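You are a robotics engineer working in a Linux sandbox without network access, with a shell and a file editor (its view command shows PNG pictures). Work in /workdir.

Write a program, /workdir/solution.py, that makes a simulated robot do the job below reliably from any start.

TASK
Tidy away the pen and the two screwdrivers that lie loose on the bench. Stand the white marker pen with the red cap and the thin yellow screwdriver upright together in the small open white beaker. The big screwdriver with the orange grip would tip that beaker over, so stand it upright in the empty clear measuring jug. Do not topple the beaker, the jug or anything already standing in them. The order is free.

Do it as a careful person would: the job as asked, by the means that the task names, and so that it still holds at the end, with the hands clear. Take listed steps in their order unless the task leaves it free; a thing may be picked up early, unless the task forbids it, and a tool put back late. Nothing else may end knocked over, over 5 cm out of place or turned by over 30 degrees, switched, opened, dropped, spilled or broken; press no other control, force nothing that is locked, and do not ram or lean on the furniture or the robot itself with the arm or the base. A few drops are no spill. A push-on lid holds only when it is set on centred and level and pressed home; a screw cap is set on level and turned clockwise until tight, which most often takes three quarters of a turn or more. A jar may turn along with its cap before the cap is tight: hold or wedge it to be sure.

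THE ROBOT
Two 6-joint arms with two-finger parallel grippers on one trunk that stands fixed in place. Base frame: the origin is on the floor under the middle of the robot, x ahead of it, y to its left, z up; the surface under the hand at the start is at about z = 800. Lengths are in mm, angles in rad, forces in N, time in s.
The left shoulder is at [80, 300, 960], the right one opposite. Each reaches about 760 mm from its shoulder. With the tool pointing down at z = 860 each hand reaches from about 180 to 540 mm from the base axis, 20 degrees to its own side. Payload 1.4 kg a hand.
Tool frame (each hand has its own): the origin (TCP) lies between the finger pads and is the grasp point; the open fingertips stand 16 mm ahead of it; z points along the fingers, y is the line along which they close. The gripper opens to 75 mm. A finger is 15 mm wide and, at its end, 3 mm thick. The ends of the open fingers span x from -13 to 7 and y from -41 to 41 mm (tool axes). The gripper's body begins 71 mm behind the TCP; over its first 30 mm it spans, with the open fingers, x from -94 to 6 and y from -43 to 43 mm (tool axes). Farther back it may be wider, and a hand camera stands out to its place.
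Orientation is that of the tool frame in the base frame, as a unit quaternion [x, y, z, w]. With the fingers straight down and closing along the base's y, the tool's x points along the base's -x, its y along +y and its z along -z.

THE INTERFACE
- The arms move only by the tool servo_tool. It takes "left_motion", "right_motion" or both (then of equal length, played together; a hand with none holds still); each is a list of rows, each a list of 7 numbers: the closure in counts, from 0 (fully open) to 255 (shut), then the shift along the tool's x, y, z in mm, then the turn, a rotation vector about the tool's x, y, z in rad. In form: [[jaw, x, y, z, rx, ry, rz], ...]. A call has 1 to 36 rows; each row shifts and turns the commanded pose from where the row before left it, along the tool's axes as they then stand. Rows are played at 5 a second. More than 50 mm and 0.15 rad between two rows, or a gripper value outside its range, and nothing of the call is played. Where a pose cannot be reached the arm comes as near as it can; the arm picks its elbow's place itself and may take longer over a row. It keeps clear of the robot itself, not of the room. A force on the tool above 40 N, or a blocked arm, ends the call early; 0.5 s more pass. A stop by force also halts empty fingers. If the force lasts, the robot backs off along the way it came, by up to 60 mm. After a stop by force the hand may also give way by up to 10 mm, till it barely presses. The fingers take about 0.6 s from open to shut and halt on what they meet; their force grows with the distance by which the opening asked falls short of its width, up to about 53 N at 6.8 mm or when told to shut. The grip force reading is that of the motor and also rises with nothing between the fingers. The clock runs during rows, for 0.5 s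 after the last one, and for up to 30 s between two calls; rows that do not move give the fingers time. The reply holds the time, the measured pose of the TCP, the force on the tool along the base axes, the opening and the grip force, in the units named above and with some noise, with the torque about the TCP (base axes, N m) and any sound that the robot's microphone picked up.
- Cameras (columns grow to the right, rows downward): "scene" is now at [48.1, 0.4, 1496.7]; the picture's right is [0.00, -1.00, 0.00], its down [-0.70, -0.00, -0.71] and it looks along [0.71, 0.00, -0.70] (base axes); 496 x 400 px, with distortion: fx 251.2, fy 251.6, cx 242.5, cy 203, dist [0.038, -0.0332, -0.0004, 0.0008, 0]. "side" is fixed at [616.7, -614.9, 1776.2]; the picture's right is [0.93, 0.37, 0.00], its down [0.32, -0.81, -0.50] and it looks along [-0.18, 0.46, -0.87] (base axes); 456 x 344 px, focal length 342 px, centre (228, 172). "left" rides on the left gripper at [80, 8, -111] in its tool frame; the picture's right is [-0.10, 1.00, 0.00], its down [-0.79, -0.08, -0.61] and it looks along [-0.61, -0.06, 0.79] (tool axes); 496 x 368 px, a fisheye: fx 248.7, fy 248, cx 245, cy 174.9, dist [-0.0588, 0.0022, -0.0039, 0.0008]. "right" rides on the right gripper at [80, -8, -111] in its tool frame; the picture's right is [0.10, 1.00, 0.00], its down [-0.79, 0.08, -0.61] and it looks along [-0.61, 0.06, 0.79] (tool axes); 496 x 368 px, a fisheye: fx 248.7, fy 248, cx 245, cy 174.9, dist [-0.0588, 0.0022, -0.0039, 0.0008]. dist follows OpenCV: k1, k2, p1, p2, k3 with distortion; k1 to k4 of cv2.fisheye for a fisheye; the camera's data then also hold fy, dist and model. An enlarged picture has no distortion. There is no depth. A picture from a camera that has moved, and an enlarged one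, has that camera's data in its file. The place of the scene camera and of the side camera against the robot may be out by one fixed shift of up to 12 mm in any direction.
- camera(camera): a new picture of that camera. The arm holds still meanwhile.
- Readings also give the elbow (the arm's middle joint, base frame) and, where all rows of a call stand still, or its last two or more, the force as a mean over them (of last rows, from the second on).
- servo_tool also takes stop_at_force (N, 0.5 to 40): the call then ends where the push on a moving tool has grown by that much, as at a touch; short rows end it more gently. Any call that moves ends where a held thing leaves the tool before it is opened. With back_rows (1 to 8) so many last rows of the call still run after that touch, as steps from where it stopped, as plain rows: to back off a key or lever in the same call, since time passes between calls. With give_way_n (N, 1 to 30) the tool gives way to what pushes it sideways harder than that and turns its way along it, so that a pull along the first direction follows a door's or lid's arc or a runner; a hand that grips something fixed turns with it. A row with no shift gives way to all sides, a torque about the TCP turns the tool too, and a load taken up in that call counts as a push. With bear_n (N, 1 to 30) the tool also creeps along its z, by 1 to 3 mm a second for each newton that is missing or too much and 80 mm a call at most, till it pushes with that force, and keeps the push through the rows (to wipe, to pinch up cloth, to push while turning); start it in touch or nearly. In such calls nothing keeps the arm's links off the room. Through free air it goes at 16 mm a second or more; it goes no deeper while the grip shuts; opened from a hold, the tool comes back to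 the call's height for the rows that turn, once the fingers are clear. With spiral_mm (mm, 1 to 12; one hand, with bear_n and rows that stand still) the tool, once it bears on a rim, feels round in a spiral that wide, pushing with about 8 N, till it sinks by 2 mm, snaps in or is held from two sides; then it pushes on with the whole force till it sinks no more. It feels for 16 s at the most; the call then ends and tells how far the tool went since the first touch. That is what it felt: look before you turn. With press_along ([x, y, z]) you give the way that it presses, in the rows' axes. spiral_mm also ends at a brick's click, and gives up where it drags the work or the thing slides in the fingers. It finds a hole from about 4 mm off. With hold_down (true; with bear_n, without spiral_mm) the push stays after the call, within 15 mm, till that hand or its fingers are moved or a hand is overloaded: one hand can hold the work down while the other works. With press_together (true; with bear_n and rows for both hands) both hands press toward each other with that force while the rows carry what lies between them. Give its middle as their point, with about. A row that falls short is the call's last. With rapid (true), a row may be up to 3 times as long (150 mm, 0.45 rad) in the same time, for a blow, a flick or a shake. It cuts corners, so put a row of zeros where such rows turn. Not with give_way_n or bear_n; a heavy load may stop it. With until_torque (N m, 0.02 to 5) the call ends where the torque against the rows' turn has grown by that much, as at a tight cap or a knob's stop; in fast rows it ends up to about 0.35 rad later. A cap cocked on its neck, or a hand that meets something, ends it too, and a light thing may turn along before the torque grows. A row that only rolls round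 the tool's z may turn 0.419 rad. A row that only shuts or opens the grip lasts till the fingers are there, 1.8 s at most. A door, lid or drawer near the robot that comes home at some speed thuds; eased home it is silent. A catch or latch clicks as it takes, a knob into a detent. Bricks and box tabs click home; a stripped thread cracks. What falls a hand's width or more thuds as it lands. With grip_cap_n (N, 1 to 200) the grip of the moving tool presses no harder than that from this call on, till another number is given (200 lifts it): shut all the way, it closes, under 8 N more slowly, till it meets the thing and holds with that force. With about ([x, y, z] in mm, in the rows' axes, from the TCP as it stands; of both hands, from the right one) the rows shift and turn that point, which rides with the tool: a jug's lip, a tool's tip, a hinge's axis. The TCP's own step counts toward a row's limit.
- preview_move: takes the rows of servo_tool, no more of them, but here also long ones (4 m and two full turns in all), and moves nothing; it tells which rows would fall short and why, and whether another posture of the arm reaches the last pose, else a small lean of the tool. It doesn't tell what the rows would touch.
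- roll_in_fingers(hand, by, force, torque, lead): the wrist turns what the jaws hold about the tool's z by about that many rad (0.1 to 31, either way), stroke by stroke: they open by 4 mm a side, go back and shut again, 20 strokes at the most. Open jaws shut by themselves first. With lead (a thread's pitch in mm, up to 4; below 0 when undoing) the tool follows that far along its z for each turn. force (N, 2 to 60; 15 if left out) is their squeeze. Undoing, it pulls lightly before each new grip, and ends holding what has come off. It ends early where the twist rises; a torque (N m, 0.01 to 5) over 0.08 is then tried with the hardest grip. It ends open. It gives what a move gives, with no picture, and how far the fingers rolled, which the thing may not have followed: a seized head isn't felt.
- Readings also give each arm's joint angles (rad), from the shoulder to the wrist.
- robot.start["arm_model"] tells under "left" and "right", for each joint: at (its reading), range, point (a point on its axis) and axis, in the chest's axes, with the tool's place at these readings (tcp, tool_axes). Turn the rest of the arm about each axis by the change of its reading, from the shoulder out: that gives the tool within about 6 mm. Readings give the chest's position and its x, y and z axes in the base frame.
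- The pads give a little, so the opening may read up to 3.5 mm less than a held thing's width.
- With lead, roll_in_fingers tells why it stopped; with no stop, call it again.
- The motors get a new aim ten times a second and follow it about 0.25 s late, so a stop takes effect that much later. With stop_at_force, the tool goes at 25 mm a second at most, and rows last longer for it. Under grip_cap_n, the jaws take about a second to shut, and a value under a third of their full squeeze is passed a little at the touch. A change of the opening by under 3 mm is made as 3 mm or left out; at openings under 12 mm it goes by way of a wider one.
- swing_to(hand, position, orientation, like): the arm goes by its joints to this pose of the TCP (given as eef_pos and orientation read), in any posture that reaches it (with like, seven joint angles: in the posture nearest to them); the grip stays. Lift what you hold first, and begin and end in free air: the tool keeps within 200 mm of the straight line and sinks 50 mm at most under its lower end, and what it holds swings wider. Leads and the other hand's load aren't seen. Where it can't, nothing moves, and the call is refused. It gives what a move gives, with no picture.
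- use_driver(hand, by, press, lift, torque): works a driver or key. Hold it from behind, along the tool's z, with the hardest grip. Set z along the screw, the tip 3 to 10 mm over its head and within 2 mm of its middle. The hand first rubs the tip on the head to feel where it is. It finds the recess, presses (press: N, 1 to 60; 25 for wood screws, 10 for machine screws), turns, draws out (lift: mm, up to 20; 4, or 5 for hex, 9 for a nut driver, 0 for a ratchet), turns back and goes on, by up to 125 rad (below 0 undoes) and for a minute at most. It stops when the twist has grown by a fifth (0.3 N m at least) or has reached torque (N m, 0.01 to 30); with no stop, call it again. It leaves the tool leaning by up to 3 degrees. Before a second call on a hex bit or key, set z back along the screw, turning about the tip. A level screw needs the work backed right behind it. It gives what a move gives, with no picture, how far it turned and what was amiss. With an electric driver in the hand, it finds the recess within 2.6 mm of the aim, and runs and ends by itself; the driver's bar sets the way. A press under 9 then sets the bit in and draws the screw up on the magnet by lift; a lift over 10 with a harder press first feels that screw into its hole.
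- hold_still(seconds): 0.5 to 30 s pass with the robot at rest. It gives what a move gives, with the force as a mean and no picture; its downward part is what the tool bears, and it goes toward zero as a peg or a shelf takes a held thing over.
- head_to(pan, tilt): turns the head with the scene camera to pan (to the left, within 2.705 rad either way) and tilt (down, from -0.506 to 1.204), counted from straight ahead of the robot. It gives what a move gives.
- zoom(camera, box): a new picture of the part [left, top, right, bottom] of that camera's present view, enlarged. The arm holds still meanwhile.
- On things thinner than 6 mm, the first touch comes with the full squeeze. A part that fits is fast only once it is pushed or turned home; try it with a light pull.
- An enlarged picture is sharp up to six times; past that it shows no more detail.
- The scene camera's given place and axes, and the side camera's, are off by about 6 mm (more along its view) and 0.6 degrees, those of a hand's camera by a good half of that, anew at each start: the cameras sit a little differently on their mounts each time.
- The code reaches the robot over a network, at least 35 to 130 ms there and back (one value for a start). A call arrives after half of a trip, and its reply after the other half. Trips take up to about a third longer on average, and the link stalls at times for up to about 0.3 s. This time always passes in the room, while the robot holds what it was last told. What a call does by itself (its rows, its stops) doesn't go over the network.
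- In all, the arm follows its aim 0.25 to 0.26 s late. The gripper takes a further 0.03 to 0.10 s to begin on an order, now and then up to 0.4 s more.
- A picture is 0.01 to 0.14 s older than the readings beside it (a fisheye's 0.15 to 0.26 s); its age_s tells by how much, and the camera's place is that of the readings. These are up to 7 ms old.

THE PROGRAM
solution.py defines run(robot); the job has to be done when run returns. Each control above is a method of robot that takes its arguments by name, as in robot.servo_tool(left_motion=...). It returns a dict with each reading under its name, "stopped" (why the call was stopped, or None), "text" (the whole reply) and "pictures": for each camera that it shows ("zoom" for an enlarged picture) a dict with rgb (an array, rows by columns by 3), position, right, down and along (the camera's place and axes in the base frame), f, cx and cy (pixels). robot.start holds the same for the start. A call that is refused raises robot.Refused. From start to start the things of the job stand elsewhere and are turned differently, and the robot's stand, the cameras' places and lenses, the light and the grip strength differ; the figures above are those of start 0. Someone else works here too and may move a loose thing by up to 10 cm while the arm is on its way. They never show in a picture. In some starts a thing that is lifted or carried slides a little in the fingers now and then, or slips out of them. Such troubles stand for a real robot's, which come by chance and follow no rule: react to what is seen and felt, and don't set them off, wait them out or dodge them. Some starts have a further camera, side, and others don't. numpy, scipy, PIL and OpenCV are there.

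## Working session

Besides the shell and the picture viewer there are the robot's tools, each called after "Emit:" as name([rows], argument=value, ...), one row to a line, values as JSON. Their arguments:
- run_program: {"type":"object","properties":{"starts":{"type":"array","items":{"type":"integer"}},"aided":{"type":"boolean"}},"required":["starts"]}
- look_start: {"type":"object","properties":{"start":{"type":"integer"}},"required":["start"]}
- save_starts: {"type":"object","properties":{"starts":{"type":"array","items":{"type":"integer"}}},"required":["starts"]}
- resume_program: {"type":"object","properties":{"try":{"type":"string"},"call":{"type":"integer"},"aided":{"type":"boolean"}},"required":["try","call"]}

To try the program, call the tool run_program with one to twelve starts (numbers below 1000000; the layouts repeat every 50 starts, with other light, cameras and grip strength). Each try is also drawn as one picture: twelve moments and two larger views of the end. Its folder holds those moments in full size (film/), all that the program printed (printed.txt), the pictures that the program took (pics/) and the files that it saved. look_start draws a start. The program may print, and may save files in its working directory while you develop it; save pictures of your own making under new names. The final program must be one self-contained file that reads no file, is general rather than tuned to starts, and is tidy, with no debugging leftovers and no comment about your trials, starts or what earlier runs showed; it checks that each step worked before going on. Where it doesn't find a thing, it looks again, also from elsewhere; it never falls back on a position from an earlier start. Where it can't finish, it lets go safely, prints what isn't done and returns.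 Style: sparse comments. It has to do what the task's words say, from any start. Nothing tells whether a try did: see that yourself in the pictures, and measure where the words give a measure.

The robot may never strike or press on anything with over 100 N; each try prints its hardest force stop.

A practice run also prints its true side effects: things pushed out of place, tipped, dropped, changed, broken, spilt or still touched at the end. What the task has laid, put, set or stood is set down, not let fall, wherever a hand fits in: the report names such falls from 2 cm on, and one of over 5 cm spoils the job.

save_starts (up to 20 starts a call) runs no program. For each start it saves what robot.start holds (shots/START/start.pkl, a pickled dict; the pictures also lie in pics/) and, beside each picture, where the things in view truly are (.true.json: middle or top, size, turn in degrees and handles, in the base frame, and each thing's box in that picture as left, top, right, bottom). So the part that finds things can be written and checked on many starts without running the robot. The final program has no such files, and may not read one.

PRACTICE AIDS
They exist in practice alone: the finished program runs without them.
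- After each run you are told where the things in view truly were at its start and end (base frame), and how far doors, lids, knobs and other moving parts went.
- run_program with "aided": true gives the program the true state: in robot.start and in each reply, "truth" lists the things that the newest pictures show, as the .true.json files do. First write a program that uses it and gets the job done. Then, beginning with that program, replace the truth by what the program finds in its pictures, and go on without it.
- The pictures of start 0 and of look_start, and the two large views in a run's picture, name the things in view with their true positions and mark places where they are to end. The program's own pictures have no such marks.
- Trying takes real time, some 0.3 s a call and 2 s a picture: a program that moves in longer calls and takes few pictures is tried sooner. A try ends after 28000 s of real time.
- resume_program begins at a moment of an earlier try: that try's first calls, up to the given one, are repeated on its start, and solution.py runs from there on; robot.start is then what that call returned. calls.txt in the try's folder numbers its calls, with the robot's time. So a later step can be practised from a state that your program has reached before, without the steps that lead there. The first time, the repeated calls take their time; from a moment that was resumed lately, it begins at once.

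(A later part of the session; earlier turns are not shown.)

View /workdir/dev/m1.png

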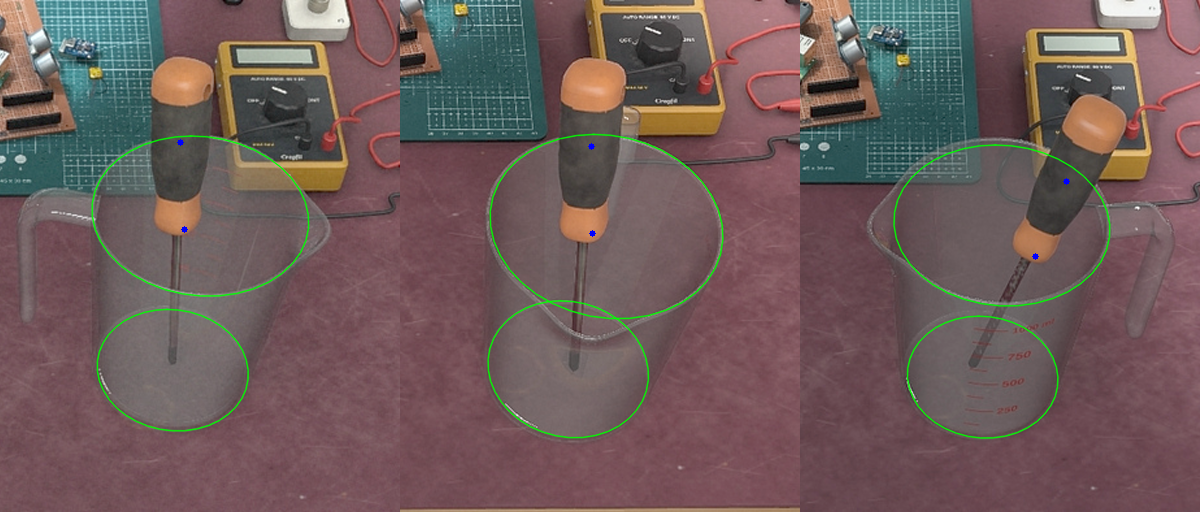

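```bash
cd /workdir/dev; wc -l p*.py; cat p1_geom.py
```

```text
  379 p1_geom.py
  330 p2_see.py
  304 p3_plan.py
  126 p4_aided.py
  395 p4_job.py
   73 p5_dev.py
   27 plan_test.py
 1634 total
"""Stand a marker pen and a thin screwdriver in a beaker, and a big screwdriver in a jug."""
from collections import Counter
from contextlib import suppress
from dataclasses import dataclass, replace
from functools import cached_property

import cv2
import numpy as np
from scipy import ndimage
from scipy.spatial.transform import Rotation

BENCH = 800.0
UP = np.array([0.0, 0.0, 1.0])
LEVEL = np.eye(3)[:2]
SIDE = {"left": 1.0, "right": -1.0}
OTHER = {"left": "right", "right": "left"}
rad = np.radians


class Setback(Exception):
    """A step did not work out; the job may be taken up again after a fresh look."""


def unit(v):
    v = np.asarray(v, float)
    return v / np.linalg.norm(v, axis=-1, keepdims=True)


def level(angle):
    angle = np.asarray(angle, float)
    return np.stack([np.cos(angle), np.sin(angle), np.zeros_like(angle)], -1)


def turn(rotvec):
    return Rotation.from_rotvec(rotvec).as_matrix()


def turn_between(a, b):
    """The least rotation that takes direction a to direction b."""
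    normal = np.cross(a, b)
    size = np.linalg.norm(normal)
    return turn(normal / max(size, 1e-9) * np.arctan2(size, a @ b))


def segment_distance(points, a, b):
    t = np.clip((points - a) @ (b - a) / ((b - a) @ (b - a)), 0, 1)
    return np.linalg.norm(points - a - t[..., None] * (b - a), axis=-1)


# ---------------------------------------------------------------- the things

COLOUR_WEIGHT = {"red": 1.0, "yellow": 1.0, "orange": 1.0, "white": 0.7, "black": 0.5, "steel": 0.45, "shade": 1.5}


@dataclass(frozen=True)
class Shape:
    """A long round thing: sections of one colour, each with its outline as (distance from the tip, radius)."""
    name: str
    sections: tuple
    grip: float  # where it is held, from the end that goes down
    goes_in: str
    either_end: bool = False
    turned: bool = False

    @cached_property
    def outline(self):
        return np.array([point for _, points in self.sections for point in points], float)

    @property
    def length(self):
        return self.outline[-1, 0]

    @property
    def radius(self):
        return self.outline[:, 1].max()

    @property
    def patch(self):
        """The colour that is easiest to find, and where its middle lies."""
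        colour, outline = max(self.sections, key=lambda s: (s[1][-1][0] - s[1][0][0]) * COLOUR_WEIGHT[s[0]] ** 3)
        return colour, (outline[0][0] + outline[-1][0]) / 2

    def radius_at(self, s):
        return np.interp(s, *self.outline.T)

    def reversed(self):
        return replace(self, turned=not self.turned, sections=tuple(
            (colour, tuple((self.length - s, r) for s, r in points[::-1])) for colour, points in self.sections[::-1]))


PEN = Shape("marker pen", (("red", ((0, 7.3), (1, 8.3), (9, 8.3))),
                           ("white", ((9, 8.5), (86.5, 8.5))),
                           ("red", ((89, 9), (130, 9), (135, 6)))), 108, "beaker", either_end=True)
THIN = Shape("thin screwdriver", (("steel", ((0, 0.8), (7, 1.6), (50, 1.6))),
                                  ("yellow", ((50, 2.5), (58, 5.4), (127, 5.4), (129, 4)))), 105, "beaker")
BIG = Shape("big screwdriver", (("steel", ((0, 1.5), (6, 3), (97.5, 3))),
                                ("orange", ((97.5, 7), (100.5, 11.5), (107, 12.4), (120, 12))),
                                ("black", ((120, 12), (140, 16), (165, 16.5), (179.5, 16.5))),
                                ("orange", ((179.5, 16.5), (190, 16.2), (197, 13), (203, 5)))), 172, "jug")
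SHAPES = (PEN, THIN, BIG)


@dataclass
class Rod:
    shape: Shape
    tip: np.ndarray
    axis: np.ndarray  # from the tip toward the other end

    def at(self, s):
        return self.tip + np.multiply.outer(s, self.axis)

    def moved(self, P, R=np.eye(3)):
        return Rod(self.shape, P + R @ self.tip, R @ self.axis)

    def relative_to(self, P, R):
        return Rod(self.shape, R.T @ (self.tip - P), R.T @ self.axis)

    @property
    def pinch(self):
        """For a rod given in the tool frame: how far from its tip the fingers hold it."""
        return -self.tip[0] / self.axis[0]

    def reversed(self):
        return Rod(self.shape.reversed(), self.at(self.shape.length), -self.axis)

    def balls(self):
        s = np.linspace(2, self.shape.length - 2, 18)
        return self.at(s), self.shape.radius_at(s)

    def distance(self, points):
        s = np.clip((points - self.tip) @ self.axis, 0, self.shape.length)
        radius = np.maximum(self.shape.radius_at(s - 6), self.shape.radius_at(s + 6))
        return np.linalg.norm(points - self.at(s), axis=-1) - radius


@dataclass
class Vessel:
    name: str
    colour: str
    height: float
    foot_radius: float
    rim_radius: float
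    floor: float
    wall: float
    foot: np.ndarray = None
    handle: np.ndarray = None  # level direction of the handle; the spout is opposite

    @property
    def rim(self):
        return self.foot + self.height * UP

    @property
    def depth(self):
        return self.height - self.floor

    def moved(self, by):
        return replace(self, foot=self.foot + by)

    def radius_at(self, z):
        return np.interp(z - BENCH, [0, self.height], [self.foot_radius, self.rim_radius])

    def corners(self):
        ring = self.rim_radius * level(np.arange(8) * np.pi / 4)
        return np.vstack([self.foot + ring, self.rim + ring])

    def holds(self, rod):
        return rod.axis[2] > 0.7 and self.distance(rod.tip[None])[0] < 0

    def room(self, points):
        """Distance of points from the inner wall; unlimited above the rim."""
        free = self.radius_at(points[:, 2]) - self.wall - np.hypot(*(points - self.foot)[:, :2].T)
        return free + np.maximum(points[:, 2] - self.rim[2], 0) * 2

    def distance(self, points):
        out = np.hypot(*(points - self.foot)[:, :2].T) - self.radius_at(points[:, 2])
        over = points[:, 2] - self.rim[2]
        d = np.hypot(np.maximum(out, 0), np.maximum(over, 0)) + np.minimum(np.maximum(out, over), 0)
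        if self.handle is not None:
            knee = self.rim + 94 * self.handle - 18 * UP
            for a, b in ((knee - 40 * self.handle, knee), (knee, knee - 95 * UP),
                         (self.rim - 8 * UP, self.rim - 8 * UP - 66 * self.handle)):
                d = np.minimum(d, segment_distance(points, a, b) - 9)
        return d


BEAKER = Vessel("beaker", "white", 68, 22, 24, floor=3, wall=2)
JUG = Vessel("jug", "haze", 145, 49, 60, floor=5, wall=3)


# ---------------------------------------------------------------- the arm

BASE = np.array([60.0, 300.0, 960.0])  # of the left arm; the right one is its mirror image
SHOULDER, UPPER_ARM, FOREARM, ELBOW_BEND, WRIST_LINK = 20.0, 264.0, 252.3, 0.2402, 73.9
WRIST_TO_TCP = np.array([44.0, 0.0, 166.3])
JOINT_MIN = np.array([-2.58, -1.53, 0.40, -1.535, 0.035, -2.059])
JOINT_MAX = np.array([3.01, 2.05, 3.05, 1.535, 3.106, 2.059])
PARKED = np.array([-1.1, 0.22, 1.43, 1.35, np.pi / 2, 0.0])
FULL_OPENING = 75.0


def mirror(hand):
    return np.diag([1.0, SIDE[hand], 1.0])


def forward(hand, q):
    """Tool position and axes for these joint angles, and balls that cover the arm's links."""
    out, across = level(-q[0]), level(np.pi / 2 - q[0])

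    def pitched(angle):
        return np.sin(angle) * out + np.cos(angle) * UP

    elbow = BASE + SHOULDER * out + UPPER_ARM * pitched(q[1])
    knuckle = elbow + FOREARM * pitched(q[1] + q[2] - ELBOW_BEND)
    link, hinge = pitched(q[1:4].sum()), pitched(q[1:4].sum() - np.pi / 2)
    wrist = knuckle + WRIST_LINK * link
    z = np.sin(q[4]) * link - np.cos(q[4]) * across
    x = np.sin(q[5]) * np.cross(z, hinge) - np.cos(q[5]) * hinge
    R, M = np.c_[x, np.cross(z, x), z], mirror(hand)
    links = np.array([wrist + 45 * hinge, knuckle + 25 * hinge, knuckle]
                     + [knuckle + t * (elbow - knuckle) for t in (0.25, 0.5, 0.75, 1)])
    return M @ (wrist + R @ WRIST_TO_TCP), M @ R @ M, links @ M


def inverse(hand, P, R):
    """Joint angles (elbow up) for a tool pose, or None beyond the arm's length."""
    M = mirror(hand)
    R = M @ R @ M
    wrist = M @ P - R @ WRIST_TO_TCP - BASE
    heading = np.arctan2(wrist[1], wrist[0])
    out, across = level(heading), level(heading + np.pi / 2)
    x, z = R[:, 0], R[:, 2]
    pitch = np.arctan2(z @ out, z[2]) % (2 * np.pi)
    r = wrist @ out - SHOULDER - WRIST_LINK * np.sin(pitch)
    h = wrist[2] - WRIST_LINK * np.cos(pitch)
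    cosine = (r * r + h * h - UPPER_ARM ** 2 - FOREARM ** 2) / (2 * UPPER_ARM * FOREARM)
    if abs(cosine) > 1:
        return None
    bend = np.arccos(cosine)
    lift = np.arctan2(r, h) - np.arctan2(FOREARM * np.sin(bend), UPPER_ARM + FOREARM * cosine)
    hinge = np.sin(pitch) * UP - np.cos(pitch) * out
    return np.array([-heading, lift, bend + ELBOW_BEND, pitch - lift - bend - ELBOW_BEND,
                     np.arccos(np.clip(-z @ across, -1, 1)), np.arctan2(x @ np.cross(z, hinge), -x @ hinge)])


def joint_margin(q):
    return -1.0 if q is None else min((q - JOINT_MIN).min(), (JOINT_MAX - q).min())


def hand_balls(hand, opening):
    """Balls in the tool frame that cover the gripper, wider far from the TCP, where the pose is less sure."""
    outline = [(6, 16), (6, 2), (6, -15), (6, -35), (6, -55), (6, -71), (-7, 16), (-14, 8), (-22, 0), (-31, -9),
               (-41, -19), (-58, -37), (-73, -47), (-88, -57), (-98, -71), (-8, -5), (-20, -30), (-45, -60)]
    balls = [(x, side * (opening / 2 + 1.5 + thick * (16 - z)), z, 1.5)
             for x, z in outline for side in (-1, 1) for thick in (0.07, 0.36)]
    balls += [(x, y, -88, 17) for x in (-86, -60, -34, -8) for y in (-34, 0, 34)]
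    balls += [(-44, 0, -130, 32), (-44, 0, -166, 38), (83, 8 * SIDE[hand], -118, 18)]
    balls += [(x, 4 * SIDE[hand], -120, 9) for x in (10, 30, 50)]
    balls = np.array(balls)
    reach = np.linalg.norm(balls[:, :3], axis=1)
    return balls[:, :3], balls[:, 3] + np.clip(0.07 * (reach - 20), 0, 10)


def arm_balls(hand, q, opening):
    P, R, links = forward(hand, q)
    centres, radii = hand_balls(hand, opening)
    return np.vstack([P + centres @ R.T, links]), np.r_[radii, np.full(len(links), 48.0)]


def tool_axes(to_tip, ahead, slant):
    """Tool axes for holding a rod: the fingers point 'ahead', slanted toward its tip, the camera on the tip's side."""
    ahead = unit(ahead - (ahead @ to_tip) * to_tip)
    z = np.sin(slant) * to_tip + np.cos(slant) * ahead
    x = np.cos(slant) * to_tip - np.sin(slant) * ahead
    return np.c_[x, np.cross(z, x), z]


class Arm:
    """Moves one hand, and keeps track of the pose it was last told."""

    def __init__(self, robot, hand):
        self.robot, self.hand = robot, hand
        self.take_reading(robot.start)
        self.aim = self.P, self.R
        self.opening = self.width
        self.held = None  # the rod in the fingers, in the tool frame
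        self.droop = 8.0  # how much lower than it reads the hand is when it stands a rod up

    def take_reading(self, reply):
        self.P = np.array(reply[self.hand + "_eef_pos"], float)
        self.R = Rotation.from_quat(reply[self.hand + "_orientation"]).as_matrix()
        self.q = np.delete(np.array(reply[self.hand + "_joint angles"], float), 2)
        self.width = float(reply[self.hand + "_width"])

    def balls(self):
        return arm_balls(self.hand, self.q, self.width)

    def follow(self, poses):
        closure = float(np.clip(255 * (1 - self.opening / FULL_OPENING), 0, 255))
        for first in range(0, len(poses), 36):
            rows = []
            for P, R in poses[first:first + 36]:
                P0, R0 = self.aim
                rows.append([closure, *map(float, R0.T @ (P - P0)),
                             *map(float, Rotation.from_matrix(R0.T @ R).as_rotvec())])
                self.aim = P, R
            reply = self.robot.servo_tool(**{self.hand + "_motion": rows})
            self.take_reading(reply)
            if reply["stopped"] or "out of reach" in reply["text"]:
                self.aim = self.P, self.R
                raise Setback(f"the {self.hand} arm was held up: {reply['stopped'] or 'out of reach'}")

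    def glide(self, pose_at, step):
        """Follows pose_at(0..1) with a soft start and end, in rows of at most about 'step' mm."""
        probe = [pose_at(t) for t in np.linspace(0, 1, 13)]
        longest = max(max(np.linalg.norm(b[0] - a[0]), 330 * Rotation.from_matrix(a[1].T @ b[1]).magnitude())
                      for a, b in zip(probe, probe[1:]))
        n = int(np.ceil(12 * longest * np.pi / 2 / step)) or 1
        self.follow([pose_at((1 - np.cos(np.pi * k / n)) / 2) for k in range(1, n + 1)])

    def straight(self, P, R=None, step=25):
        P0, R0 = self.aim
        spin = np.zeros(3) if R is None else Rotation.from_matrix(R @ R0.T).as_rotvec()
        self.glide(lambda t: (P0 + t * (P - P0), turn(t * spin) @ R0), step)

    def shift(self, by, step=25):
        self.straight(self.aim[0] + by, step=step)

    def swing(self, q, step=40):
        q0 = inverse(self.hand, *self.aim)
        if q0 is None:
            self.straight(*forward(self.hand, self.q)[:2])
            q0 = self.q
        self.glide(lambda t: forward(self.hand, q0 + t * (q - q0))[:2], step)

    def settle(self, P, within=1.2, axes=(1, 1, 1)):
        """The joints are soft and sticky: aims off until the reading is at P."""
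        for _ in range(6):
            error = (P - self.P) * axes
            if np.linalg.norm(error) < within or np.linalg.norm(self.aim[0] + error - P) > 25:
                break
            self.shift(error)

    def descend(self, P, way=UP, stop=-7):
        """Goes down the line through P until the arm stalls or is under 'stop'. Heights are counted from P."""
        sunk, free = [], True
        for _ in range(45):
            height = self.P[2] - P[2]
            if height < stop or (len(sunk) > 2 and sunk[-1] + sunk[-2] < 2.2):
                break
            step = np.clip(height - 7, 4, 14) if free else 4
            aside = P + height * way / way[2] - self.P
            self.shift(0.7 * free * aside - step * way / way[2], 12)
            sunk.append(height + P[2] - self.P[2])
            free = sunk[-1] > 0.5 * step
        return self.P[2] - P[2]

    def rise(self, by):
        """Goes straight up, so far or as far as the arm reaches."""
        heights = [h for h in np.linspace(0, by, 6) if joint_margin(inverse(self.hand, self.P + h * UP, self.R)) > 0.02]
        self.shift((max(heights, default=0) + self.P[2] - self.aim[0][2]) * UP, 14)

    def rest(self):
        self.follow([self.aim])

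    def set_opening(self, opening):
        self.opening = float(opening)
        self.follow([self.aim] * 4)

    def let_go(self, opening):
        self.set_opening(opening)
        self.held = None

    @property
    def loaded(self):
        return self.held is not None and self.width > 4

    @property
    def parked(self):
        return np.abs(self.q - PARKED).max() < 0.15
```

```bash
cd /workdir/dev; cat p4_job.py
```

```text
# ---------------------------------------------------------------- the job

HEAD_POSES = ((0.0, 1.0), (0.5, 0.9), (-0.5, 0.9), (0.0, 0.75))
LOOKOUT_HEADINGS = (-0.5, 0.3)
LOOKOUT_JOINTS = (0.3, 1.1, 1.5, np.pi / 2, 0.0)
SURE, LIKELY = 0.55, 0.35  # qualities of a fit


class Miss(Setback):
    """Worth another go with the rod still in hand."""


class Job:
    def __init__(self, robot):
        self.robot = robot
        self.arms = {hand: Arm(robot, hand) for hand in SIDE}
        self.world = World(self.arms)
        self.scene = None
        self.head = None
        self.scene_shift = np.zeros(3)  # brings what the scene camera sees in line with one arm's readings
        self.lined_up_with = None
        self.meant_to_stand = {}  # rods by name, counted from their vessel's foot
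        self.laid_anew = Counter()

    # moving

    def go(self, arm, P, R):
        goal = inverse(arm.hand, P, R)
        if joint_margin(goal) < 0.02:
            raise Setback(f"a pose is out of the {arm.hand} arm's reach")
        held = arm.held if arm.loaded else None
        for q in self.world.route(arm.hand, arm.q, goal, max(arm.width, arm.opening), held):
            arm.swing(q, 30 if held else 40)

    def unfold(self):
        for arm in self.arms.values():
            with suppress(Setback):
                for q in (arm.q - (0, 0.3, 0, 0, 0, 0), np.r_[arm.q[0], PARKED[1:]], PARKED):
                    arm.swing(q)
            self.park(arm)

    def park(self, arm):
        for _ in range(4):
            if arm.parked:
                return
            try:
                self.go(arm, *forward(arm.hand, PARKED)[:2])
            except Setback:
                with suppress(Setback):
                    arm.shift(50 * UP)

    # looking

    def look_from_head(self, pose):
        if pose != self.head:
            self.robot.head_to(pan=pose[0], tilt=pose[1])
            self.head, self.scene = pose, View(self.robot, "scene", self.scene_shift)
            self.world.eye = self.scene.whole.eye
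        return self.scene

    def look_from_hand(self, arm):
        arm.rest()
        return View(self.robot, arm.hand)

    def views(self):
        """Ever further places to look at the bench from."""
        for pose in HEAD_POSES:
            yield self.look_from_head(pose)
        for arm in self.arms.values():
            for heading in LOOKOUT_HEADINGS:
                with suppress(Setback):
                    self.go(arm, *forward(arm.hand, np.r_[heading, LOOKOUT_JOINTS])[:2])
                    yield self.look_from_hand(arm)
            self.park(arm)

    def line_up_scene(self, arm, by):
        by = by * (1, 1, 0)
        self.scene_shift += by
        self.world.shift(by)
        self.lined_up_with = arm

    @staticmethod
    def find_vessel(view, pictures, kind):
        found = sorted((f for p in pictures for f in search_vessel(p, kind)), key=lambda f: -f[1])
        for guess, quality in found[:3]:
            if quality > LIKELY:
                picture = view.close_up(guess.corners(), 0.4 * kind.rim_radius)
                vessel, quality = fit_vessel(picture, guess)
                if quality > SURE:
                    return replace(vessel, handle=find_handle(picture, vessel)) if kind.name == "jug" else vessel
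        return None

    @staticmethod
    def find_lying(view, pictures, shape):
        found = sorted((f for p in pictures for f in search_rod(p, shape)), key=lambda f: -f[1])
        for guess, quality in found[:3]:
            if quality > LIKELY:
                rod, quality = fit_either_way(view.close_up(guess.balls()[0], 20), guess, 6)
                if quality > SURE:
                    return rod
        return None

    def find_standing(self, view, shape):
        vessel = self.world.vessels.get(shape.goes_in)
        if vessel is None or shape.name not in self.meant_to_stand:
            return None
        picture = view.close_up(np.vstack([vessel.corners(), vessel.corners()[:8] + shape.length * UP]))
        rod, quality = fit_standing(picture, self.meant_to_stand[shape.name].moved(vessel.foot), vessel)
        return rod if quality > LIKELY and vessel.holds(rod) else None

    def survey(self):
        """Finds everything afresh, looking from elsewhere for what it misses."""
        world = self.world
        missing = {thing.name: thing for thing in (BEAKER, JUG, *SHAPES)}
        first_pictures = None
        for view in self.views():
            pictures = view.tiles()
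            first_pictures = first_pictures or pictures
            for name, kind in list(missing.items()):
                if isinstance(kind, Vessel):
                    known, thing = world.vessels, self.find_vessel(view, pictures, kind)
                else:
                    known, thing = world.rods, self.find_standing(view, kind) or self.find_lying(view, pictures, kind)
                if thing:
                    known[name] = thing
                    del missing[name]
            if not missing:
                break
        for arm in self.arms.values():
            self.park(arm)
        self.look_from_head(HEAD_POSES[0])
        world.keep_off = []
        for name in missing:
            world.rods.pop(name, None)
            world.vessels.pop(name, None)
        world.bench = BenchMap(first_pictures, [*world.rods.values(), *world.vessels.values()])

    def see_in_hand(self, arm):
        """Finds with the hand's camera how the rod has slid or skewed in the fingers."""
        held, picture = arm.held, self.look_from_hand(arm).whole
        if not arm.loaded:
            raise Setback(f"the {held.shape.name} is not in the fingers")
        guess, across = held.moved(arm.P, arm.R), arm.R[:, 1]
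        rod, quality = fit_rod(picture, guess, held.pinch, [9 * guess.axis, 2 * across],
                               rad(4) * np.cross(guess.axis, across),
                               [(0, held.pinch - 4), (held.pinch + 4, held.shape.length)])
        if quality > LIKELY:
            arm.held = rod.relative_to(arm.P, arm.R)

    def check_vessel(self, name, picture):
        """Brings a vessel's place up to date and raises Miss if it has moved. Tells whether it is in sight."""
        world, old = self.world, self.world.vessels[name]
        vessel, quality = fit_vessel(picture, old, 6)
        if quality < LIKELY:
            wide = self.scene.close_up(old.corners() + 100 * unit((old.corners() - old.foot) * (1, 1, 0)))
            vessel = self.find_vessel(self.scene, [wide], old)
            if vessel is None:
                return False
        by = vessel.foot - old.foot
        world.rods.update({rod.shape.name: rod.moved(by) for rod in world.standing_in(old)})
        world.vessels[name] = vessel
        if np.linalg.norm(by) > 0.3 * vessel.rim_radius:
            raise Miss(f"the {name} has moved")
        return True

    def see_over_vessel(self, arm):
        """Measures the rod and its vessel in one picture, so that the errors of arm and camera cancel.

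        Returns the rod in the tool frame as it reads, or None.
        """
        self.see_in_hand(arm)
        shape, s, P = arm.held.shape, arm.held.pinch, arm.P - arm.droop * UP
        guess = arm.held.moved(P, arm.R)
        picture = self.scene.close_up(np.vstack([guess.balls()[0], self.world.vessels[shape.goes_in].corners()]))
        if not self.check_vessel(shape.goes_in, picture):
            return None
        rod, quality = fit_rod(picture, guess, s, 10 * LEVEL, rad(4) * LEVEL, [(0, s - 14), (s + 10, shape.length)])
        if quality < LIKELY:
            return None
        self.line_up_scene(arm, guess.at(s) - rod.at(s))
        return rod.moved(guess.at(s) - rod.at(s)).relative_to(P, arm.R)

    # taking hold

    def choose_grasp(self, rod):
        grasp = self.world.direct_grasp(rod)
        if grasp is None or (grasp.total > 3 and self.laid_anew[rod.shape.name] < 2):
            other = self.world.turning_grasp(rod)
            if other and (grasp is None or other.total + 1 < grasp.total):
                grasp = other
        if grasp is None:
            raise Setback(f"no way to take hold of the {rod.shape.name}")
        return grasp

    def safe_lift(self, grasp):
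        """How high to come in over a rod: higher near other things while this arm's error is still unknown."""
        lift = APPROACH
        while self.lined_up_with is not self.arms[grasp.hand] and lift < 150:
            q, higher = (inverse(grasp.hand, grasp.P + h * UP, grasp.R) for h in (lift, lift + 25))
            balls = arm_balls(grasp.hand, q, grasp_opening(grasp.rod.shape))
            if self.world.gap(grasp.hand, *balls, (grasp.rod.shape.name,)) > 25 or joint_margin(higher) < 0.05:
                break
            lift += 25
        return lift

    def come_over(self, rod):
        """Brings an open hand over the rod, correcting the grasp by that hand's own camera."""
        world, name, opening = self.world, rod.shape.name, grasp_opening(rod.shape)
        grasp = self.choose_grasp(rod)
        for _ in range(7):
            arm, lift, s = self.arms[grasp.hand], self.safe_lift(grasp), grasp.held.pinch
            self.park(self.arms[OTHER[grasp.hand]])
            arm.opening = opening
            self.go(arm, grasp.P + lift * UP, grasp.R)
            arm.settle(grasp.P + lift * UP, 2.5)
            picture = self.look_from_hand(arm).whole
            seen, quality = fit_lying(picture, grasp.rod, 13)
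            elsewhere, its_quality = best_fit(search_rod(picture, grasp.rod.shape))
            if its_quality > quality + 0.1:
                seen, quality = elsewhere, its_quality
            error, askew = seen.at(s) - grasp.rod.at(s), np.arccos(min(seen.axis @ grasp.rod.axis, 1))
            if quality < SURE or np.linalg.norm(error) > 40 or askew > rad(15):
                raise Setback(f"the {name} is not where it was")
            self.line_up_scene(arm, error)
            world.rods[name] = seen.reversed() if seen.shape.turned else seen
            grasp = grasp.following(seen)
            if world.stance_cost(arm.hand, grasp.P, grasp.R, opening, (name,), 0.03) > grasp.cost + 2:
                grasp = self.choose_grasp(world.rods[name])
            elif lift == APPROACH and np.linalg.norm(error) < 6 and askew < rad(4):
                arm.straight(arm.aim[0] + error, grasp.R)
                return grasp
        raise Setback(f"the hand doesn't come to rest over the {name}")

    def pick(self, arm, grasp):
        shape, s = grasp.rod.shape, grasp.held.pinch
        if arm.descend(grasp.P) > 14:
            raise Setback(f"the fingers met something beside the {shape.name}")
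        rod, quality = fit_lying(self.look_from_hand(arm).whole, grasp.rod.moved((arm.P - grasp.P) * UP), 7)
        lying = rod.relative_to(arm.P, arm.R)
        if quality < SURE or abs(lying.pinch - s) > 10 or abs(lying.at(s)[1]) > 10:
            raise Setback(f"the {shape.name} is not between the fingers")
        arm.set_opening(0)
        if not 1.2 * shape.radius < arm.width < 2 * shape.radius + 7:
            arm.let_go(grasp_opening(shape))
            raise Setback(f"the fingers missed the {shape.name}")
        axis = unit(lying.axis * (1, 0, 1))
        arm.held = Rod(shape, lying.at(lying.pinch) * (1, 0, 1) - lying.pinch * axis, axis)
        arm.straight(arm.P + 45 * UP, step=15)
        self.see_in_hand(arm)

    # setting down

    def lay(self, arm, P, R):
        self.go(arm, P + 45 * UP, R)
        self.see_in_hand(arm)
        axis = R @ arm.held.axis
        arm.straight(arm.aim[0], turn_between(axis, unit(axis * (1, 1, 0))) @ R)
        arm.descend(P)
        self.world.rods[arm.held.shape.name] = arm.held.moved(arm.P, arm.R)
        arm.shift(4 * UP)
        arm.let_go(grasp_opening(arm.held.shape))

    def foot_as_read(self, arm):
        return self.world.vessels[arm.held.shape.goes_in].foot + arm.droop * UP

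    def aim_at_vessel(self, arm):
        """Brings the rod's tip to rest just over the vessel's opening."""
        shape, vessel = arm.held.shape, self.world.vessels[arm.held.shape.goes_in]
        hover = vessel.depth + HOVER
        placing, seen = None, None
        for back in (35, 0):
            placing = self.world.placing(arm.hand, seen or arm.held) or placing
            if placing is None:
                raise Setback(f"no way to stand the {shape.name} up from this grasp")
            P, R = placing.pose(self.foot_as_read(arm), hover + 10)
            stand_off = P - back * unit(R[:, 2] * (1, 1, 0))
            self.go(arm, stand_off if joint_margin(inverse(arm.hand, stand_off, R)) > 0.05 else P, R)
            if back:
                seen = self.see_over_vessel(arm)
        for _ in range(5):
            P, R = placing.pose(self.foot_as_read(arm), hover)
            if min(joint_margin(inverse(arm.hand, P - h * placing.way, R)) for h in (0, hover)) < 0.03:
                break
            arm.straight(arm.aim[0] + P - arm.P, R @ arm.R.T @ arm.aim[1], 15)
            arm.settle(P, 1.5)
            placing.held = self.see_over_vessel(arm)
            if placing.held is None:
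                break
            rod = placing.held.moved(arm.P - self.foot_as_read(arm), arm.R)
            miss = rod.tip - placing.rod.tip - (rod.tip - placing.rod.tip)[2] * placing.way
            if np.linalg.norm(miss) < 0.13 * vessel.rim_radius and rod.axis @ placing.rod.axis > np.cos(rad(3.5)):
                return placing
        raise Miss(f"the {shape.name} doesn't come to rest over the {vessel.name}")

    def lower_in(self, arm, placing):
        """Lowers the rod till its tip is felt to stand on the vessel's floor, watching the vessel on the way."""
        shape, vessel, above = arm.held.shape, self.world.vessels[arm.held.shape.goes_in], arm.P
        P = self.foot_as_read(arm) + placing.rod.tip - arm.R @ placing.held.tip
        try:
            for stop in (0.5 * vessel.depth, -16):
                height = arm.descend(P, placing.way, stop)
                self.check_vessel(vessel.name, self.scene.close_up(vessel.corners(), 20))
                if height > stop:
                    break
            for surprise in (height, height - vessel.depth):
                if abs(surprise) < 22:
                    arm.droop = float(np.clip(arm.droop + surprise, -4, 24))
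            if height > 22:
                raise Miss(f"the {shape.name} met something on its way into the {vessel.name}")
            arm.shift(4 * placing.way)
        except Setback:
            if arm.loaded:
                arm.straight(above + 15 * placing.way, step=12)
            raise

    def stand(self, arm):
        world, shape = self.world, arm.held.shape
        for goes_left in (2, 1, 0):
            try:
                placing = self.aim_at_vessel(arm)
                self.meant_to_stand[shape.name] = placing.rod
                self.lower_in(arm, placing)
                break
            except Miss:
                if not goes_left:
                    raise
        vessel = world.vessels[shape.goes_in]
        world.rods[shape.name] = placing.rod.moved(vessel.foot)
        world.keep_off = [replace(vessel, height=shape.length + 3, rim_radius=vessel.rim_radius + 26, handle=None)]
        arm.let_go(release_opening(shape))

    def put_back(self, arm, grasp):
        for _ in range(4):
            if arm.loaded:
                with suppress(Setback):
                    return self.lay(arm, grasp.P, grasp.R)
                with suppress(Setback):
                    arm.shift(30 * UP)

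    def withdraw(self, arm):
        with suppress(Setback):
            if arm.opening == 0:
                arm.let_go(arm.width + 10)
            arm.rise(85)
        self.park(arm)

    def handle(self, rod):
        """Stands a lying rod up or, if it lies badly for that, lays it down in a better way."""
        try:
            grasp = self.come_over(rod)
            arm = self.arms[grasp.hand]
            try:
                self.pick(arm, grasp)
                if grasp.lay_at:
                    self.laid_anew[rod.shape.name] += 1
                    self.lay(arm, *grasp.lay_at)
                else:
                    self.stand(arm)
            finally:
                self.put_back(arm, grasp)
        finally:
            for arm in self.arms.values():
                if not arm.parked:
                    self.withdraw(arm)

    def left_to_do(self):
        standing = [rod.shape.name for vessel in self.world.vessels.values()
                    for rod in self.world.standing_in(vessel) if rod.shape.goes_in == vessel.name]
        return [shape for shape in SHAPES if shape.name not in standing]


def run(robot):
    job = Job(robot)
    job.unfold()
    job.survey()
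    setbacks = dict.fromkeys(SHAPES, 0)
    for _ in range(18):
        ready = [shape for shape in job.left_to_do()
                 if shape.name in job.world.rods and shape.goes_in in job.world.vessels and setbacks[shape] < 5]
        if not ready:
            break
        shape = min(ready, key=lambda s: setbacks[s] // 2 + (s is THIN and PEN in ready))
        try:
            job.handle(job.world.rods[shape.name])
        except Setback as setback:
            setbacks[shape] += 1
            print(f"Setback: {setback}.")
        job.survey()
    undone = job.left_to_do()
    for shape in undone:
        print(f"Not done: the {shape.name} is not seen standing in the {shape.goes_in}.")
    if not undone:
        print("Done: the pen and the thin screwdriver stand in the beaker, the big screwdriver in the jug.")
```

```bash
cd /workdir/dev; cat p2_see.py
```

```text
# ---------------------------------------------------------------- pictures

MAT_CHROMA = np.array([0.47, 0.15], np.float32)


def ramp(x, zero, one):
    return np.clip((x - zero) / (one - zero), 0, 1)


class Picture:
    """A picture as soft maps of the colours that matter, to be read at points in space."""

    def __init__(self, data, shift=0.0):
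        self.data = data
        self.eye = np.array(data["position"], float) + shift
        self.axes = np.array([data["right"], data["down"], data["along"]], float)
        self.height, self.width = data["rgb"].shape[:2]

    @cached_property
    def maps(self):
        light = np.log(cv2.GaussianBlur(self.data["rgb"].astype(np.float32), (0, 0), 0.8) + 6)
        chroma = light[..., [0, 2]] - light[..., [1]]
        value = light.mean(2)
        mat = (np.abs(chroma - MAT_CHROMA).max(2) < 0.17) & (value > 3)
        if mat.mean() > 0.04:
            chroma -= np.median(chroma[mat], axis=0) - MAT_CHROMA
            value -= np.median(value[mat])
        else:
            value -= np.log(55)
        red, blue = chroma[..., 0], chroma[..., 1]
        vivid = np.hypot(red, blue)
        grey = ramp(vivid, 0.36, 0.16)
        maps = {
            "mat": ramp(np.hypot(red - MAT_CHROMA[0], blue - MAT_CHROMA[1]), 0.24, 0.12),
            "red": ramp(red, 0.62, 0.98) * ramp(blue, -0.75, -0.45),
            "yellow": ramp(blue, -0.35, -0.95) * ramp(red, 0.46, 0.32) * ramp(red, -0.2, 0),
            "orange": ramp(blue, -0.05, -0.42) * ramp(red, 0.33, 0.45) * ramp(red, 1.1, 0.9),
            "white": grey * ramp(value, 0.05, 0.5),
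            "black": grey * ramp(value, 0.45, 0.1),
            "steel": ramp(vivid, 0.45, 0.2),
            "haze": ramp(red, 0.44, 0.3) * ramp(red, 0.02, 0.1) * ramp(np.abs(blue - 0.3 * red), 0.16, 0.08),
            "teal": ramp(red, -0.2, -0.4) * ramp(np.abs(blue), 0.25, 0.15),
            "dull": -vivid,
            "gleam": ramp(cv2.morphologyEx(value, cv2.MORPH_TOPHAT, np.ones((7, 7))), 0.02, 0.15),
            "shade": ramp(cv2.morphologyEx(value, cv2.MORPH_BLACKHAT, np.ones((13, 13))), 0.03, 0.18),
        }
        return {name: m.astype(np.float32) for name, m in maps.items()}

    def project(self, points):
        x, y, z = np.moveaxis((points - self.eye) @ self.axes.T, -1, 0)
        data, k = self.data, self.data.get("dist")
        if data.get("model") == "fisheye":
            r = np.hypot(x, y) + 1e-9
            t = np.minimum(np.arctan2(r, z), 1.4)
            scale = t * (1 + t * t * (k[0] + t * t * (k[1] + t * t * (k[2] + t * t * k[3])))) / r
        else:
            scale = 1 / np.maximum(z, 1e-3)
            if k is not None:
                r2 = np.minimum((x * x + y * y) * scale ** 2, 1.7)
                scale = scale * (1 + k[0] * r2 + k[1] * r2 * r2)
        return data["cx"] + data["f"] * x * scale, data["cy"] + data.get("fy", data["f"]) * y * scale

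    def read(self, colour, points):
        """The colour's map at points (rows by columns by 3), and which of them are in view."""
        u, v = self.project(points)
        seen = (u >= 0) & (u <= self.width - 1) & (v >= 0) & (v <= self.height - 1)
        u, v = (np.where(seen, c, 0).astype(np.float32) for c in (u, v))
        return cv2.remap(self.maps[colour], u, v, cv2.INTER_LINEAR) * seen, seen

    def contrast(self, colour, inside, outside):
        (a, seen_a), (b, seen_b) = self.read(colour, inside), self.read(colour, outside)
        return (a - b) * (seen_a & seen_b), seen_a & seen_b

    def box(self, points, pad, most=5.5):
        """A box to enlarge, at most so many times, that holds these points."""
        uv = np.array(self.project(np.asarray(points))).T
        low, high, size = uv.min(0) - pad, uv.max(0) + pad, np.array([self.width, self.height])
        span = size * np.clip(((high - low) / size).max(), 1 / most, 0.9)
        corner = np.clip((low + high - span) / 2, 0, size - span)
        return [int(c) for c in (*corner, *(corner + span))]


def climb(score, spread, rounds=8, first=1500):
    """Cross-entropy search round zero; score(offsets, slack) judges edges 'slack' mm to either side."""
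    rng = np.random.default_rng(0)
    trials = rng.normal(size=(first, len(spread)))
    trials[0] = 0
    for slack in np.geomspace(3.5, 1.0, rounds):
        merit = score(trials * spread, slack) - 0.004 * (trials ** 2).sum(1)
        elite = trials[np.argsort(-merit)[:24]]
        cover = 1.5 * np.cov(elite.T) + 1e-5 * np.eye(len(spread))
        trials = np.vstack([elite, elite[rng.integers(12, size=300)]
                            + 0.6 * rng.multivariate_normal(np.zeros(len(spread)), cover, 300)])
    return elite[:6].mean(0) * spread


def rod_evidence(picture, shape, tips, axes, slack, spans=None):
    """How well rods at these poses match a picture (up to 1), and the share of the evidence that is in view."""
    normal = unit(np.cross(axes, tips - picture.eye))
    distance = np.linalg.norm(np.cross(axes, tips - picture.eye), axis=1)[:, None]
    foot = ((picture.eye - tips) * axes).sum(1)[:, None]

    def slope(s):
        return (s - foot) / distance

    def points(s, aside):
        return tips[:, None] + (s + 0 * foot)[..., None] * axes[:, None] + aside[None, :, None] * normal[:, None]

    def used(s):
        return np.any([(a <= s) & (s <= b) for a, b in spans or [(0, shape.length)]], axis=0)

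    total, in_view, whole = 0.0, 0.0, 0.0
    for k, (colour, outline) in enumerate(shape.sections):
        along, radii = np.array(outline, float).T
        s = np.repeat(np.linspace(along[0] + 3, along[-1] - 3, int((along[-1] - along[0]) / 8) + 2), 2)
        side = np.resize([-1.0, 1.0], len(s))
        r = np.interp(s, along, radii)
        within = np.maximum(r - slack, 0)
        pairs = [(points(s + np.sqrt(r * r - within ** 2) * slope(s), side * within), points(s, side * (r + slack)),
                  used(s) * np.sqrt(along[-1] - along[0]) / len(s))]
        for end, way in ((0, -1), (-1, 1)):
            painted = 0 <= k + way < len(shape.sections) and shape.sections[k + way][1][-1 - end][1] > 0.8 * radii[end]
            if painted:
                edge = along[end] + radii[end] * slope(along[end])
            else:
                edge = way * np.max(way * along + radii * np.abs(slope(along)), axis=1, keepdims=True)
            steps = way * np.array([1, 2.5]) * slack * np.hypot(1, slope(along[end]))
            pairs.append((points(edge - steps, np.zeros(2)), points(edge + steps, np.zeros(2)),
                          used(along[end]) * np.full(2, 0.3 if colour == "steel" else 0.8)))
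        inside, outside = (np.concatenate([p[i] for p in pairs], axis=1) for i in (0, 1))
        weights = np.concatenate([p[2] for p in pairs]) * COLOUR_WEIGHT[colour]
        contrast, seen = picture.contrast(colour, inside, outside)
        total, in_view, whole = total + contrast @ weights, in_view + seen @ weights, whole + weights.sum()
    return total / whole, in_view / whole


def fit_rod(picture, guess, pivot, shifts, turns, spans=None, penalty=None):
    """Fits a rod near a guess. Shifts and turns about its pivot are vectors, as long as the doubt along them."""
    shifts, turns = np.reshape(shifts, (-1, 3)), np.reshape(turns, (-1, 3))

    def poses(offsets):
        axes = Rotation.from_rotvec(offsets[:, len(shifts):] @ turns).apply(guess.axis)
        return guess.at(pivot) + offsets[:, :len(shifts)] @ shifts - pivot * axes, axes

    def score(offsets, slack):
        tips, axes = poses(offsets)
        merit = rod_evidence(picture, guess.shape, tips, axes, slack, spans)[0]
        return merit - penalty(tips, axes) if penalty else merit

    tips, axes = poses(climb(score, np.ones(len(shifts) + len(turns)))[None])
    evidence, in_view = rod_evidence(picture, guess.shape, tips, axes, 2.2, spans)
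    return Rod(guess.shape, tips[0], axes[0]), evidence[0] / max(in_view[0], 0.5)


def fit_lying(picture, guess, doubt):
    return fit_rod(picture, guess, 0.6 * guess.shape.length, doubt * LEVEL, rad(doubt / 2) * UP)


def best_fit(fits):
    return max(fits, key=lambda fit: fit[1], default=(None, 0.0))


def fit_either_way(picture, guess, doubt):
    flipped = Rod(guess.shape, guess.at(2 * guess.shape.patch[1]), -guess.axis)
    return best_fit(fit_lying(picture, rod, doubt) for rod in (guess, flipped))


def fit_standing(picture, guess, vessel):
    shape = guess.shape
    s = np.array([2.0, vessel.depth - 2])

    def through_wall(tips, axes):
        room = vessel.room((tips[:, None] + s[:, None] * axes[:, None]).reshape(-1, 3)).reshape(-1, 2)
        return 0.02 * np.maximum(shape.radius_at(s) - room - vessel.wall, 0).sum(1)

    seen_from = 0 if vessel.colour == "haze" else vessel.height
    upright = Rod(shape, vessel.foot + vessel.floor * UP, UP)
    return best_fit(fit_rod(picture, rod, 0, doubt * vessel.foot_radius * LEVEL, rad(lean) * LEVEL,
                            [(seen_from, shape.length)], through_wall)
                    for rod, doubt, lean in ((guess, 0.2, 9), (upright, 0.5, 20)))


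def fit_in_clear_vessel(picture, guess):
    """Fits a screwdriver whose tip is on the floor of a clear vessel, where its shaft shows as a dark line."""
    (_, shaft), *handle = guess.shape.sections
    shaded = replace(guess, shape=replace(guess.shape, sections=(("shade", shaft), *handle)))
    rod, quality = fit_rod(picture, shaded, 0, 9 * LEVEL, rad(4) * LEVEL, [(0, guess.shape.grip - 35)])
    return replace(rod, shape=guess.shape), quality


def bench_grid(step):
    x, y = np.meshgrid(np.arange(200, 900, step), np.arange(-800, 800, step), indexing="ij")
    return np.stack([x, y, np.full(x.shape, BENCH)], -1).astype(float)


def distinct_best(merit, places, count):
    """Indices of the highest merits that lie well apart."""
    chosen = []
    for i in np.argsort(-merit)[:2000]:
        if merit[i] > 0.15 and all(np.linalg.norm(places[i] - places[j]) > 50 for j in chosen):
            chosen.append(i)
            if len(chosen) == count:
                break
    return chosen


def search_rod(picture, shape):
    """Likely places of a rod lying on the bench, with their quality."""
    colour, middle = shape.patch
    grid = bench_grid(4.0) + shape.radius * UP
    hue = picture.read(colour, grid)[0]
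    mat = ndimage.uniform_filter(picture.read("mat", grid)[0], 17)
    depth = ndimage.distance_transform_edt(hue > 0.5)
    likely = (depth > 0) & (depth >= ndimage.maximum_filter(depth, 3)) & (depth * 4 < shape.radius + 8)
    places = grid[likely][np.argsort(-mat[likely])[:500]]
    if not len(places):
        return []
    axes = np.tile(level(rad(np.arange(0, 360, 7.5))), (len(places), 1))
    places = np.repeat(places, 48, axis=0)
    merit = rod_evidence(picture, shape, places - middle * axes, axes, 3.5)[0]
    return [fit_either_way(picture, Rod(shape, places[i] - middle * axes[i], axes[i]), 7)
            for i in distinct_best(merit, places, 3)]


def vessel_evidence(picture, vessel, feet, slack):
    """How well the outline of a vessel standing at these places matches a picture (up to 1)."""
    slack = slack * vessel.rim_radius / 24
    far = np.arctan2(*(feet - picture.eye)[:, 1::-1].T)[:, None]
    angle = np.r_[np.linspace(-1.4, 1.4, 12), np.pi + np.linspace(-1.4, 1.4, 14), np.repeat([-1, 1], 8) * np.pi / 2]
    height = np.r_[np.ones(12), np.zeros(14), np.tile(np.linspace(0.1, 0.9, 8), 2)] * vessel.height
    radius = vessel.radius_at(BENCH + height)[:, None]
    centres, outward = feet[:, None] + height[:, None] * UP, level(far + angle)
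    inside, outside = centres + (radius - slack) * outward, centres + (radius + slack) * outward
    return picture.contrast(vessel.colour, inside, outside)[0].mean(1)


def rim_evidence(picture, vessel, feet, slack):
    """How well the bright line of a clear vessel's rim matches a picture."""
    centres, outward = feet[:, None] + vessel.height * UP, level(rad(np.arange(0, 360, 8)))
    on, outside = (centres + (vessel.rim_radius + by) * outward for by in (-1, 2.5 * slack + 2))
    return picture.contrast("gleam", on, outside)[0].mean(1)


def fit_vessel(picture, guess, doubt=8.0):
    def feet(offsets):
        return guess.foot + np.c_[offsets, np.zeros(len(offsets))]

    def score(offsets, slack):
        merit = vessel_evidence(picture, guess, feet(offsets), slack)
        return merit + 1.5 * rim_evidence(picture, guess, feet(offsets), slack) if guess.colour == "haze" else merit

    foot = feet(climb(score, np.full(2, doubt))[None])
    return replace(guess, foot=foot[0]), vessel_evidence(picture, guess, foot, 2.5)[0]


def search_vessel(picture, kind):
    """Likely places of a vessel, with their quality."""
    grid = bench_grid(4.0)
    filled = np.all([picture.read(kind.colour, grid + t * kind.height * UP)[0] > 0.3 for t in (0, 0.15)], axis=0)
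    places = grid[filled][:30000]
    if not len(places):
        return []
    merit = vessel_evidence(picture, kind, places, 4.0)
    return [fit_vessel(picture, replace(kind, foot=places[i]), 4) for i in distinct_best(merit, places, 3)]


def find_handle(picture, jug):
    """The direction in which a clear bar dulls what lies behind it."""
    ways = level(rad(np.arange(0, 360, 3)))
    path = np.array([(93, h) for h in range(40, 125, 7)] + [(r, 130) for r in (68, 75, 82)], float)
    bar = jug.foot + path[:, :1] * ways[:, None] + path[:, 1:] * UP
    along = np.where(path[:, 1:] < 130, UP, ways[:, None])
    aside = 13 * unit(np.cross(along, bar - picture.eye))
    duller = np.minimum(*[picture.contrast("dull", bar, bar + side * aside)[0] for side in (-1, 1)])
    return ways[np.argmax(np.clip(duller, -0.03, 0.1).mean(1))]


class BenchMap:
    """Where the bench is, where it is bare, and where unknown things stand on it."""
    STEP = 4.0

    def __init__(self, pictures, things):
        grid = bench_grid(self.STEP)
        self.origin = grid[0, 0]
        mat, haze, teal = (np.max([p.read(c, grid)[0] for p in pictures], axis=0) > 0.5
                           for c in ("mat", "haze", "teal"))
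        rays = (pictures[0].eye - grid) / (pictures[0].eye[2] - BENCH)
        known = np.zeros_like(mat)
        for thing in things:
            for height in range(0, 150, 12):
                known |= thing.distance((grid + height * rays).reshape(-1, 3)).reshape(mat.shape) < 10
        wide = ndimage.binary_opening(mat, iterations=5)
        top = np.zeros(mat.shape, np.uint8)
        if wide.any():
            cv2.fillConvexPoly(top, cv2.convexHull(np.argwhere(wide)[:, ::-1].astype(np.int32)), 1)
        top, inner = top > 0, ndimage.binary_erosion(top, iterations=4)
        bare = ~ndimage.binary_opening(~(mat | haze | known)) & top
        flat = ndimage.binary_closing(teal | bare, iterations=2) | bare
        self.to_edge, self.to_anything, self.to_clutter = (
            self.STEP * ndimage.distance_transform_edt(m) for m in (top, bare, flat | ~inner))

    def look_up(self, field, points):
        index = np.rint((points - self.origin)[:, :2] / self.STEP).astype(int)
        return field[tuple(np.clip(index, 0, np.array(field.shape) - 1).T)]


class View:
    """A camera that stays put: its whole picture, and fresh enlargements of it."""

    def __init__(self, robot, camera, shift=0.0):
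        self.robot, self.camera, self.shift = robot, camera, shift
        self.data = robot.camera(camera=camera)["pictures"][camera]

    @property
    def whole(self):
        return Picture(self.data, self.shift)

    def enlarged(self, box):
        return Picture(self.robot.zoom(camera=self.camera, box=box)["pictures"]["zoom"], self.shift)

    def close_up(self, points, pad=12):
        return self.enlarged(self.whole.box(points, pad))

    def tiles(self):
        if self.camera != "scene":
            return [self.whole]
        size = np.tile(self.data["rgb"].shape[1::-1], 2)
        return [self.enlarged([int(c) for c in size * (left, 0.24, left + 0.435, 0.675)]) for left in (0.1, 0.465)]
```

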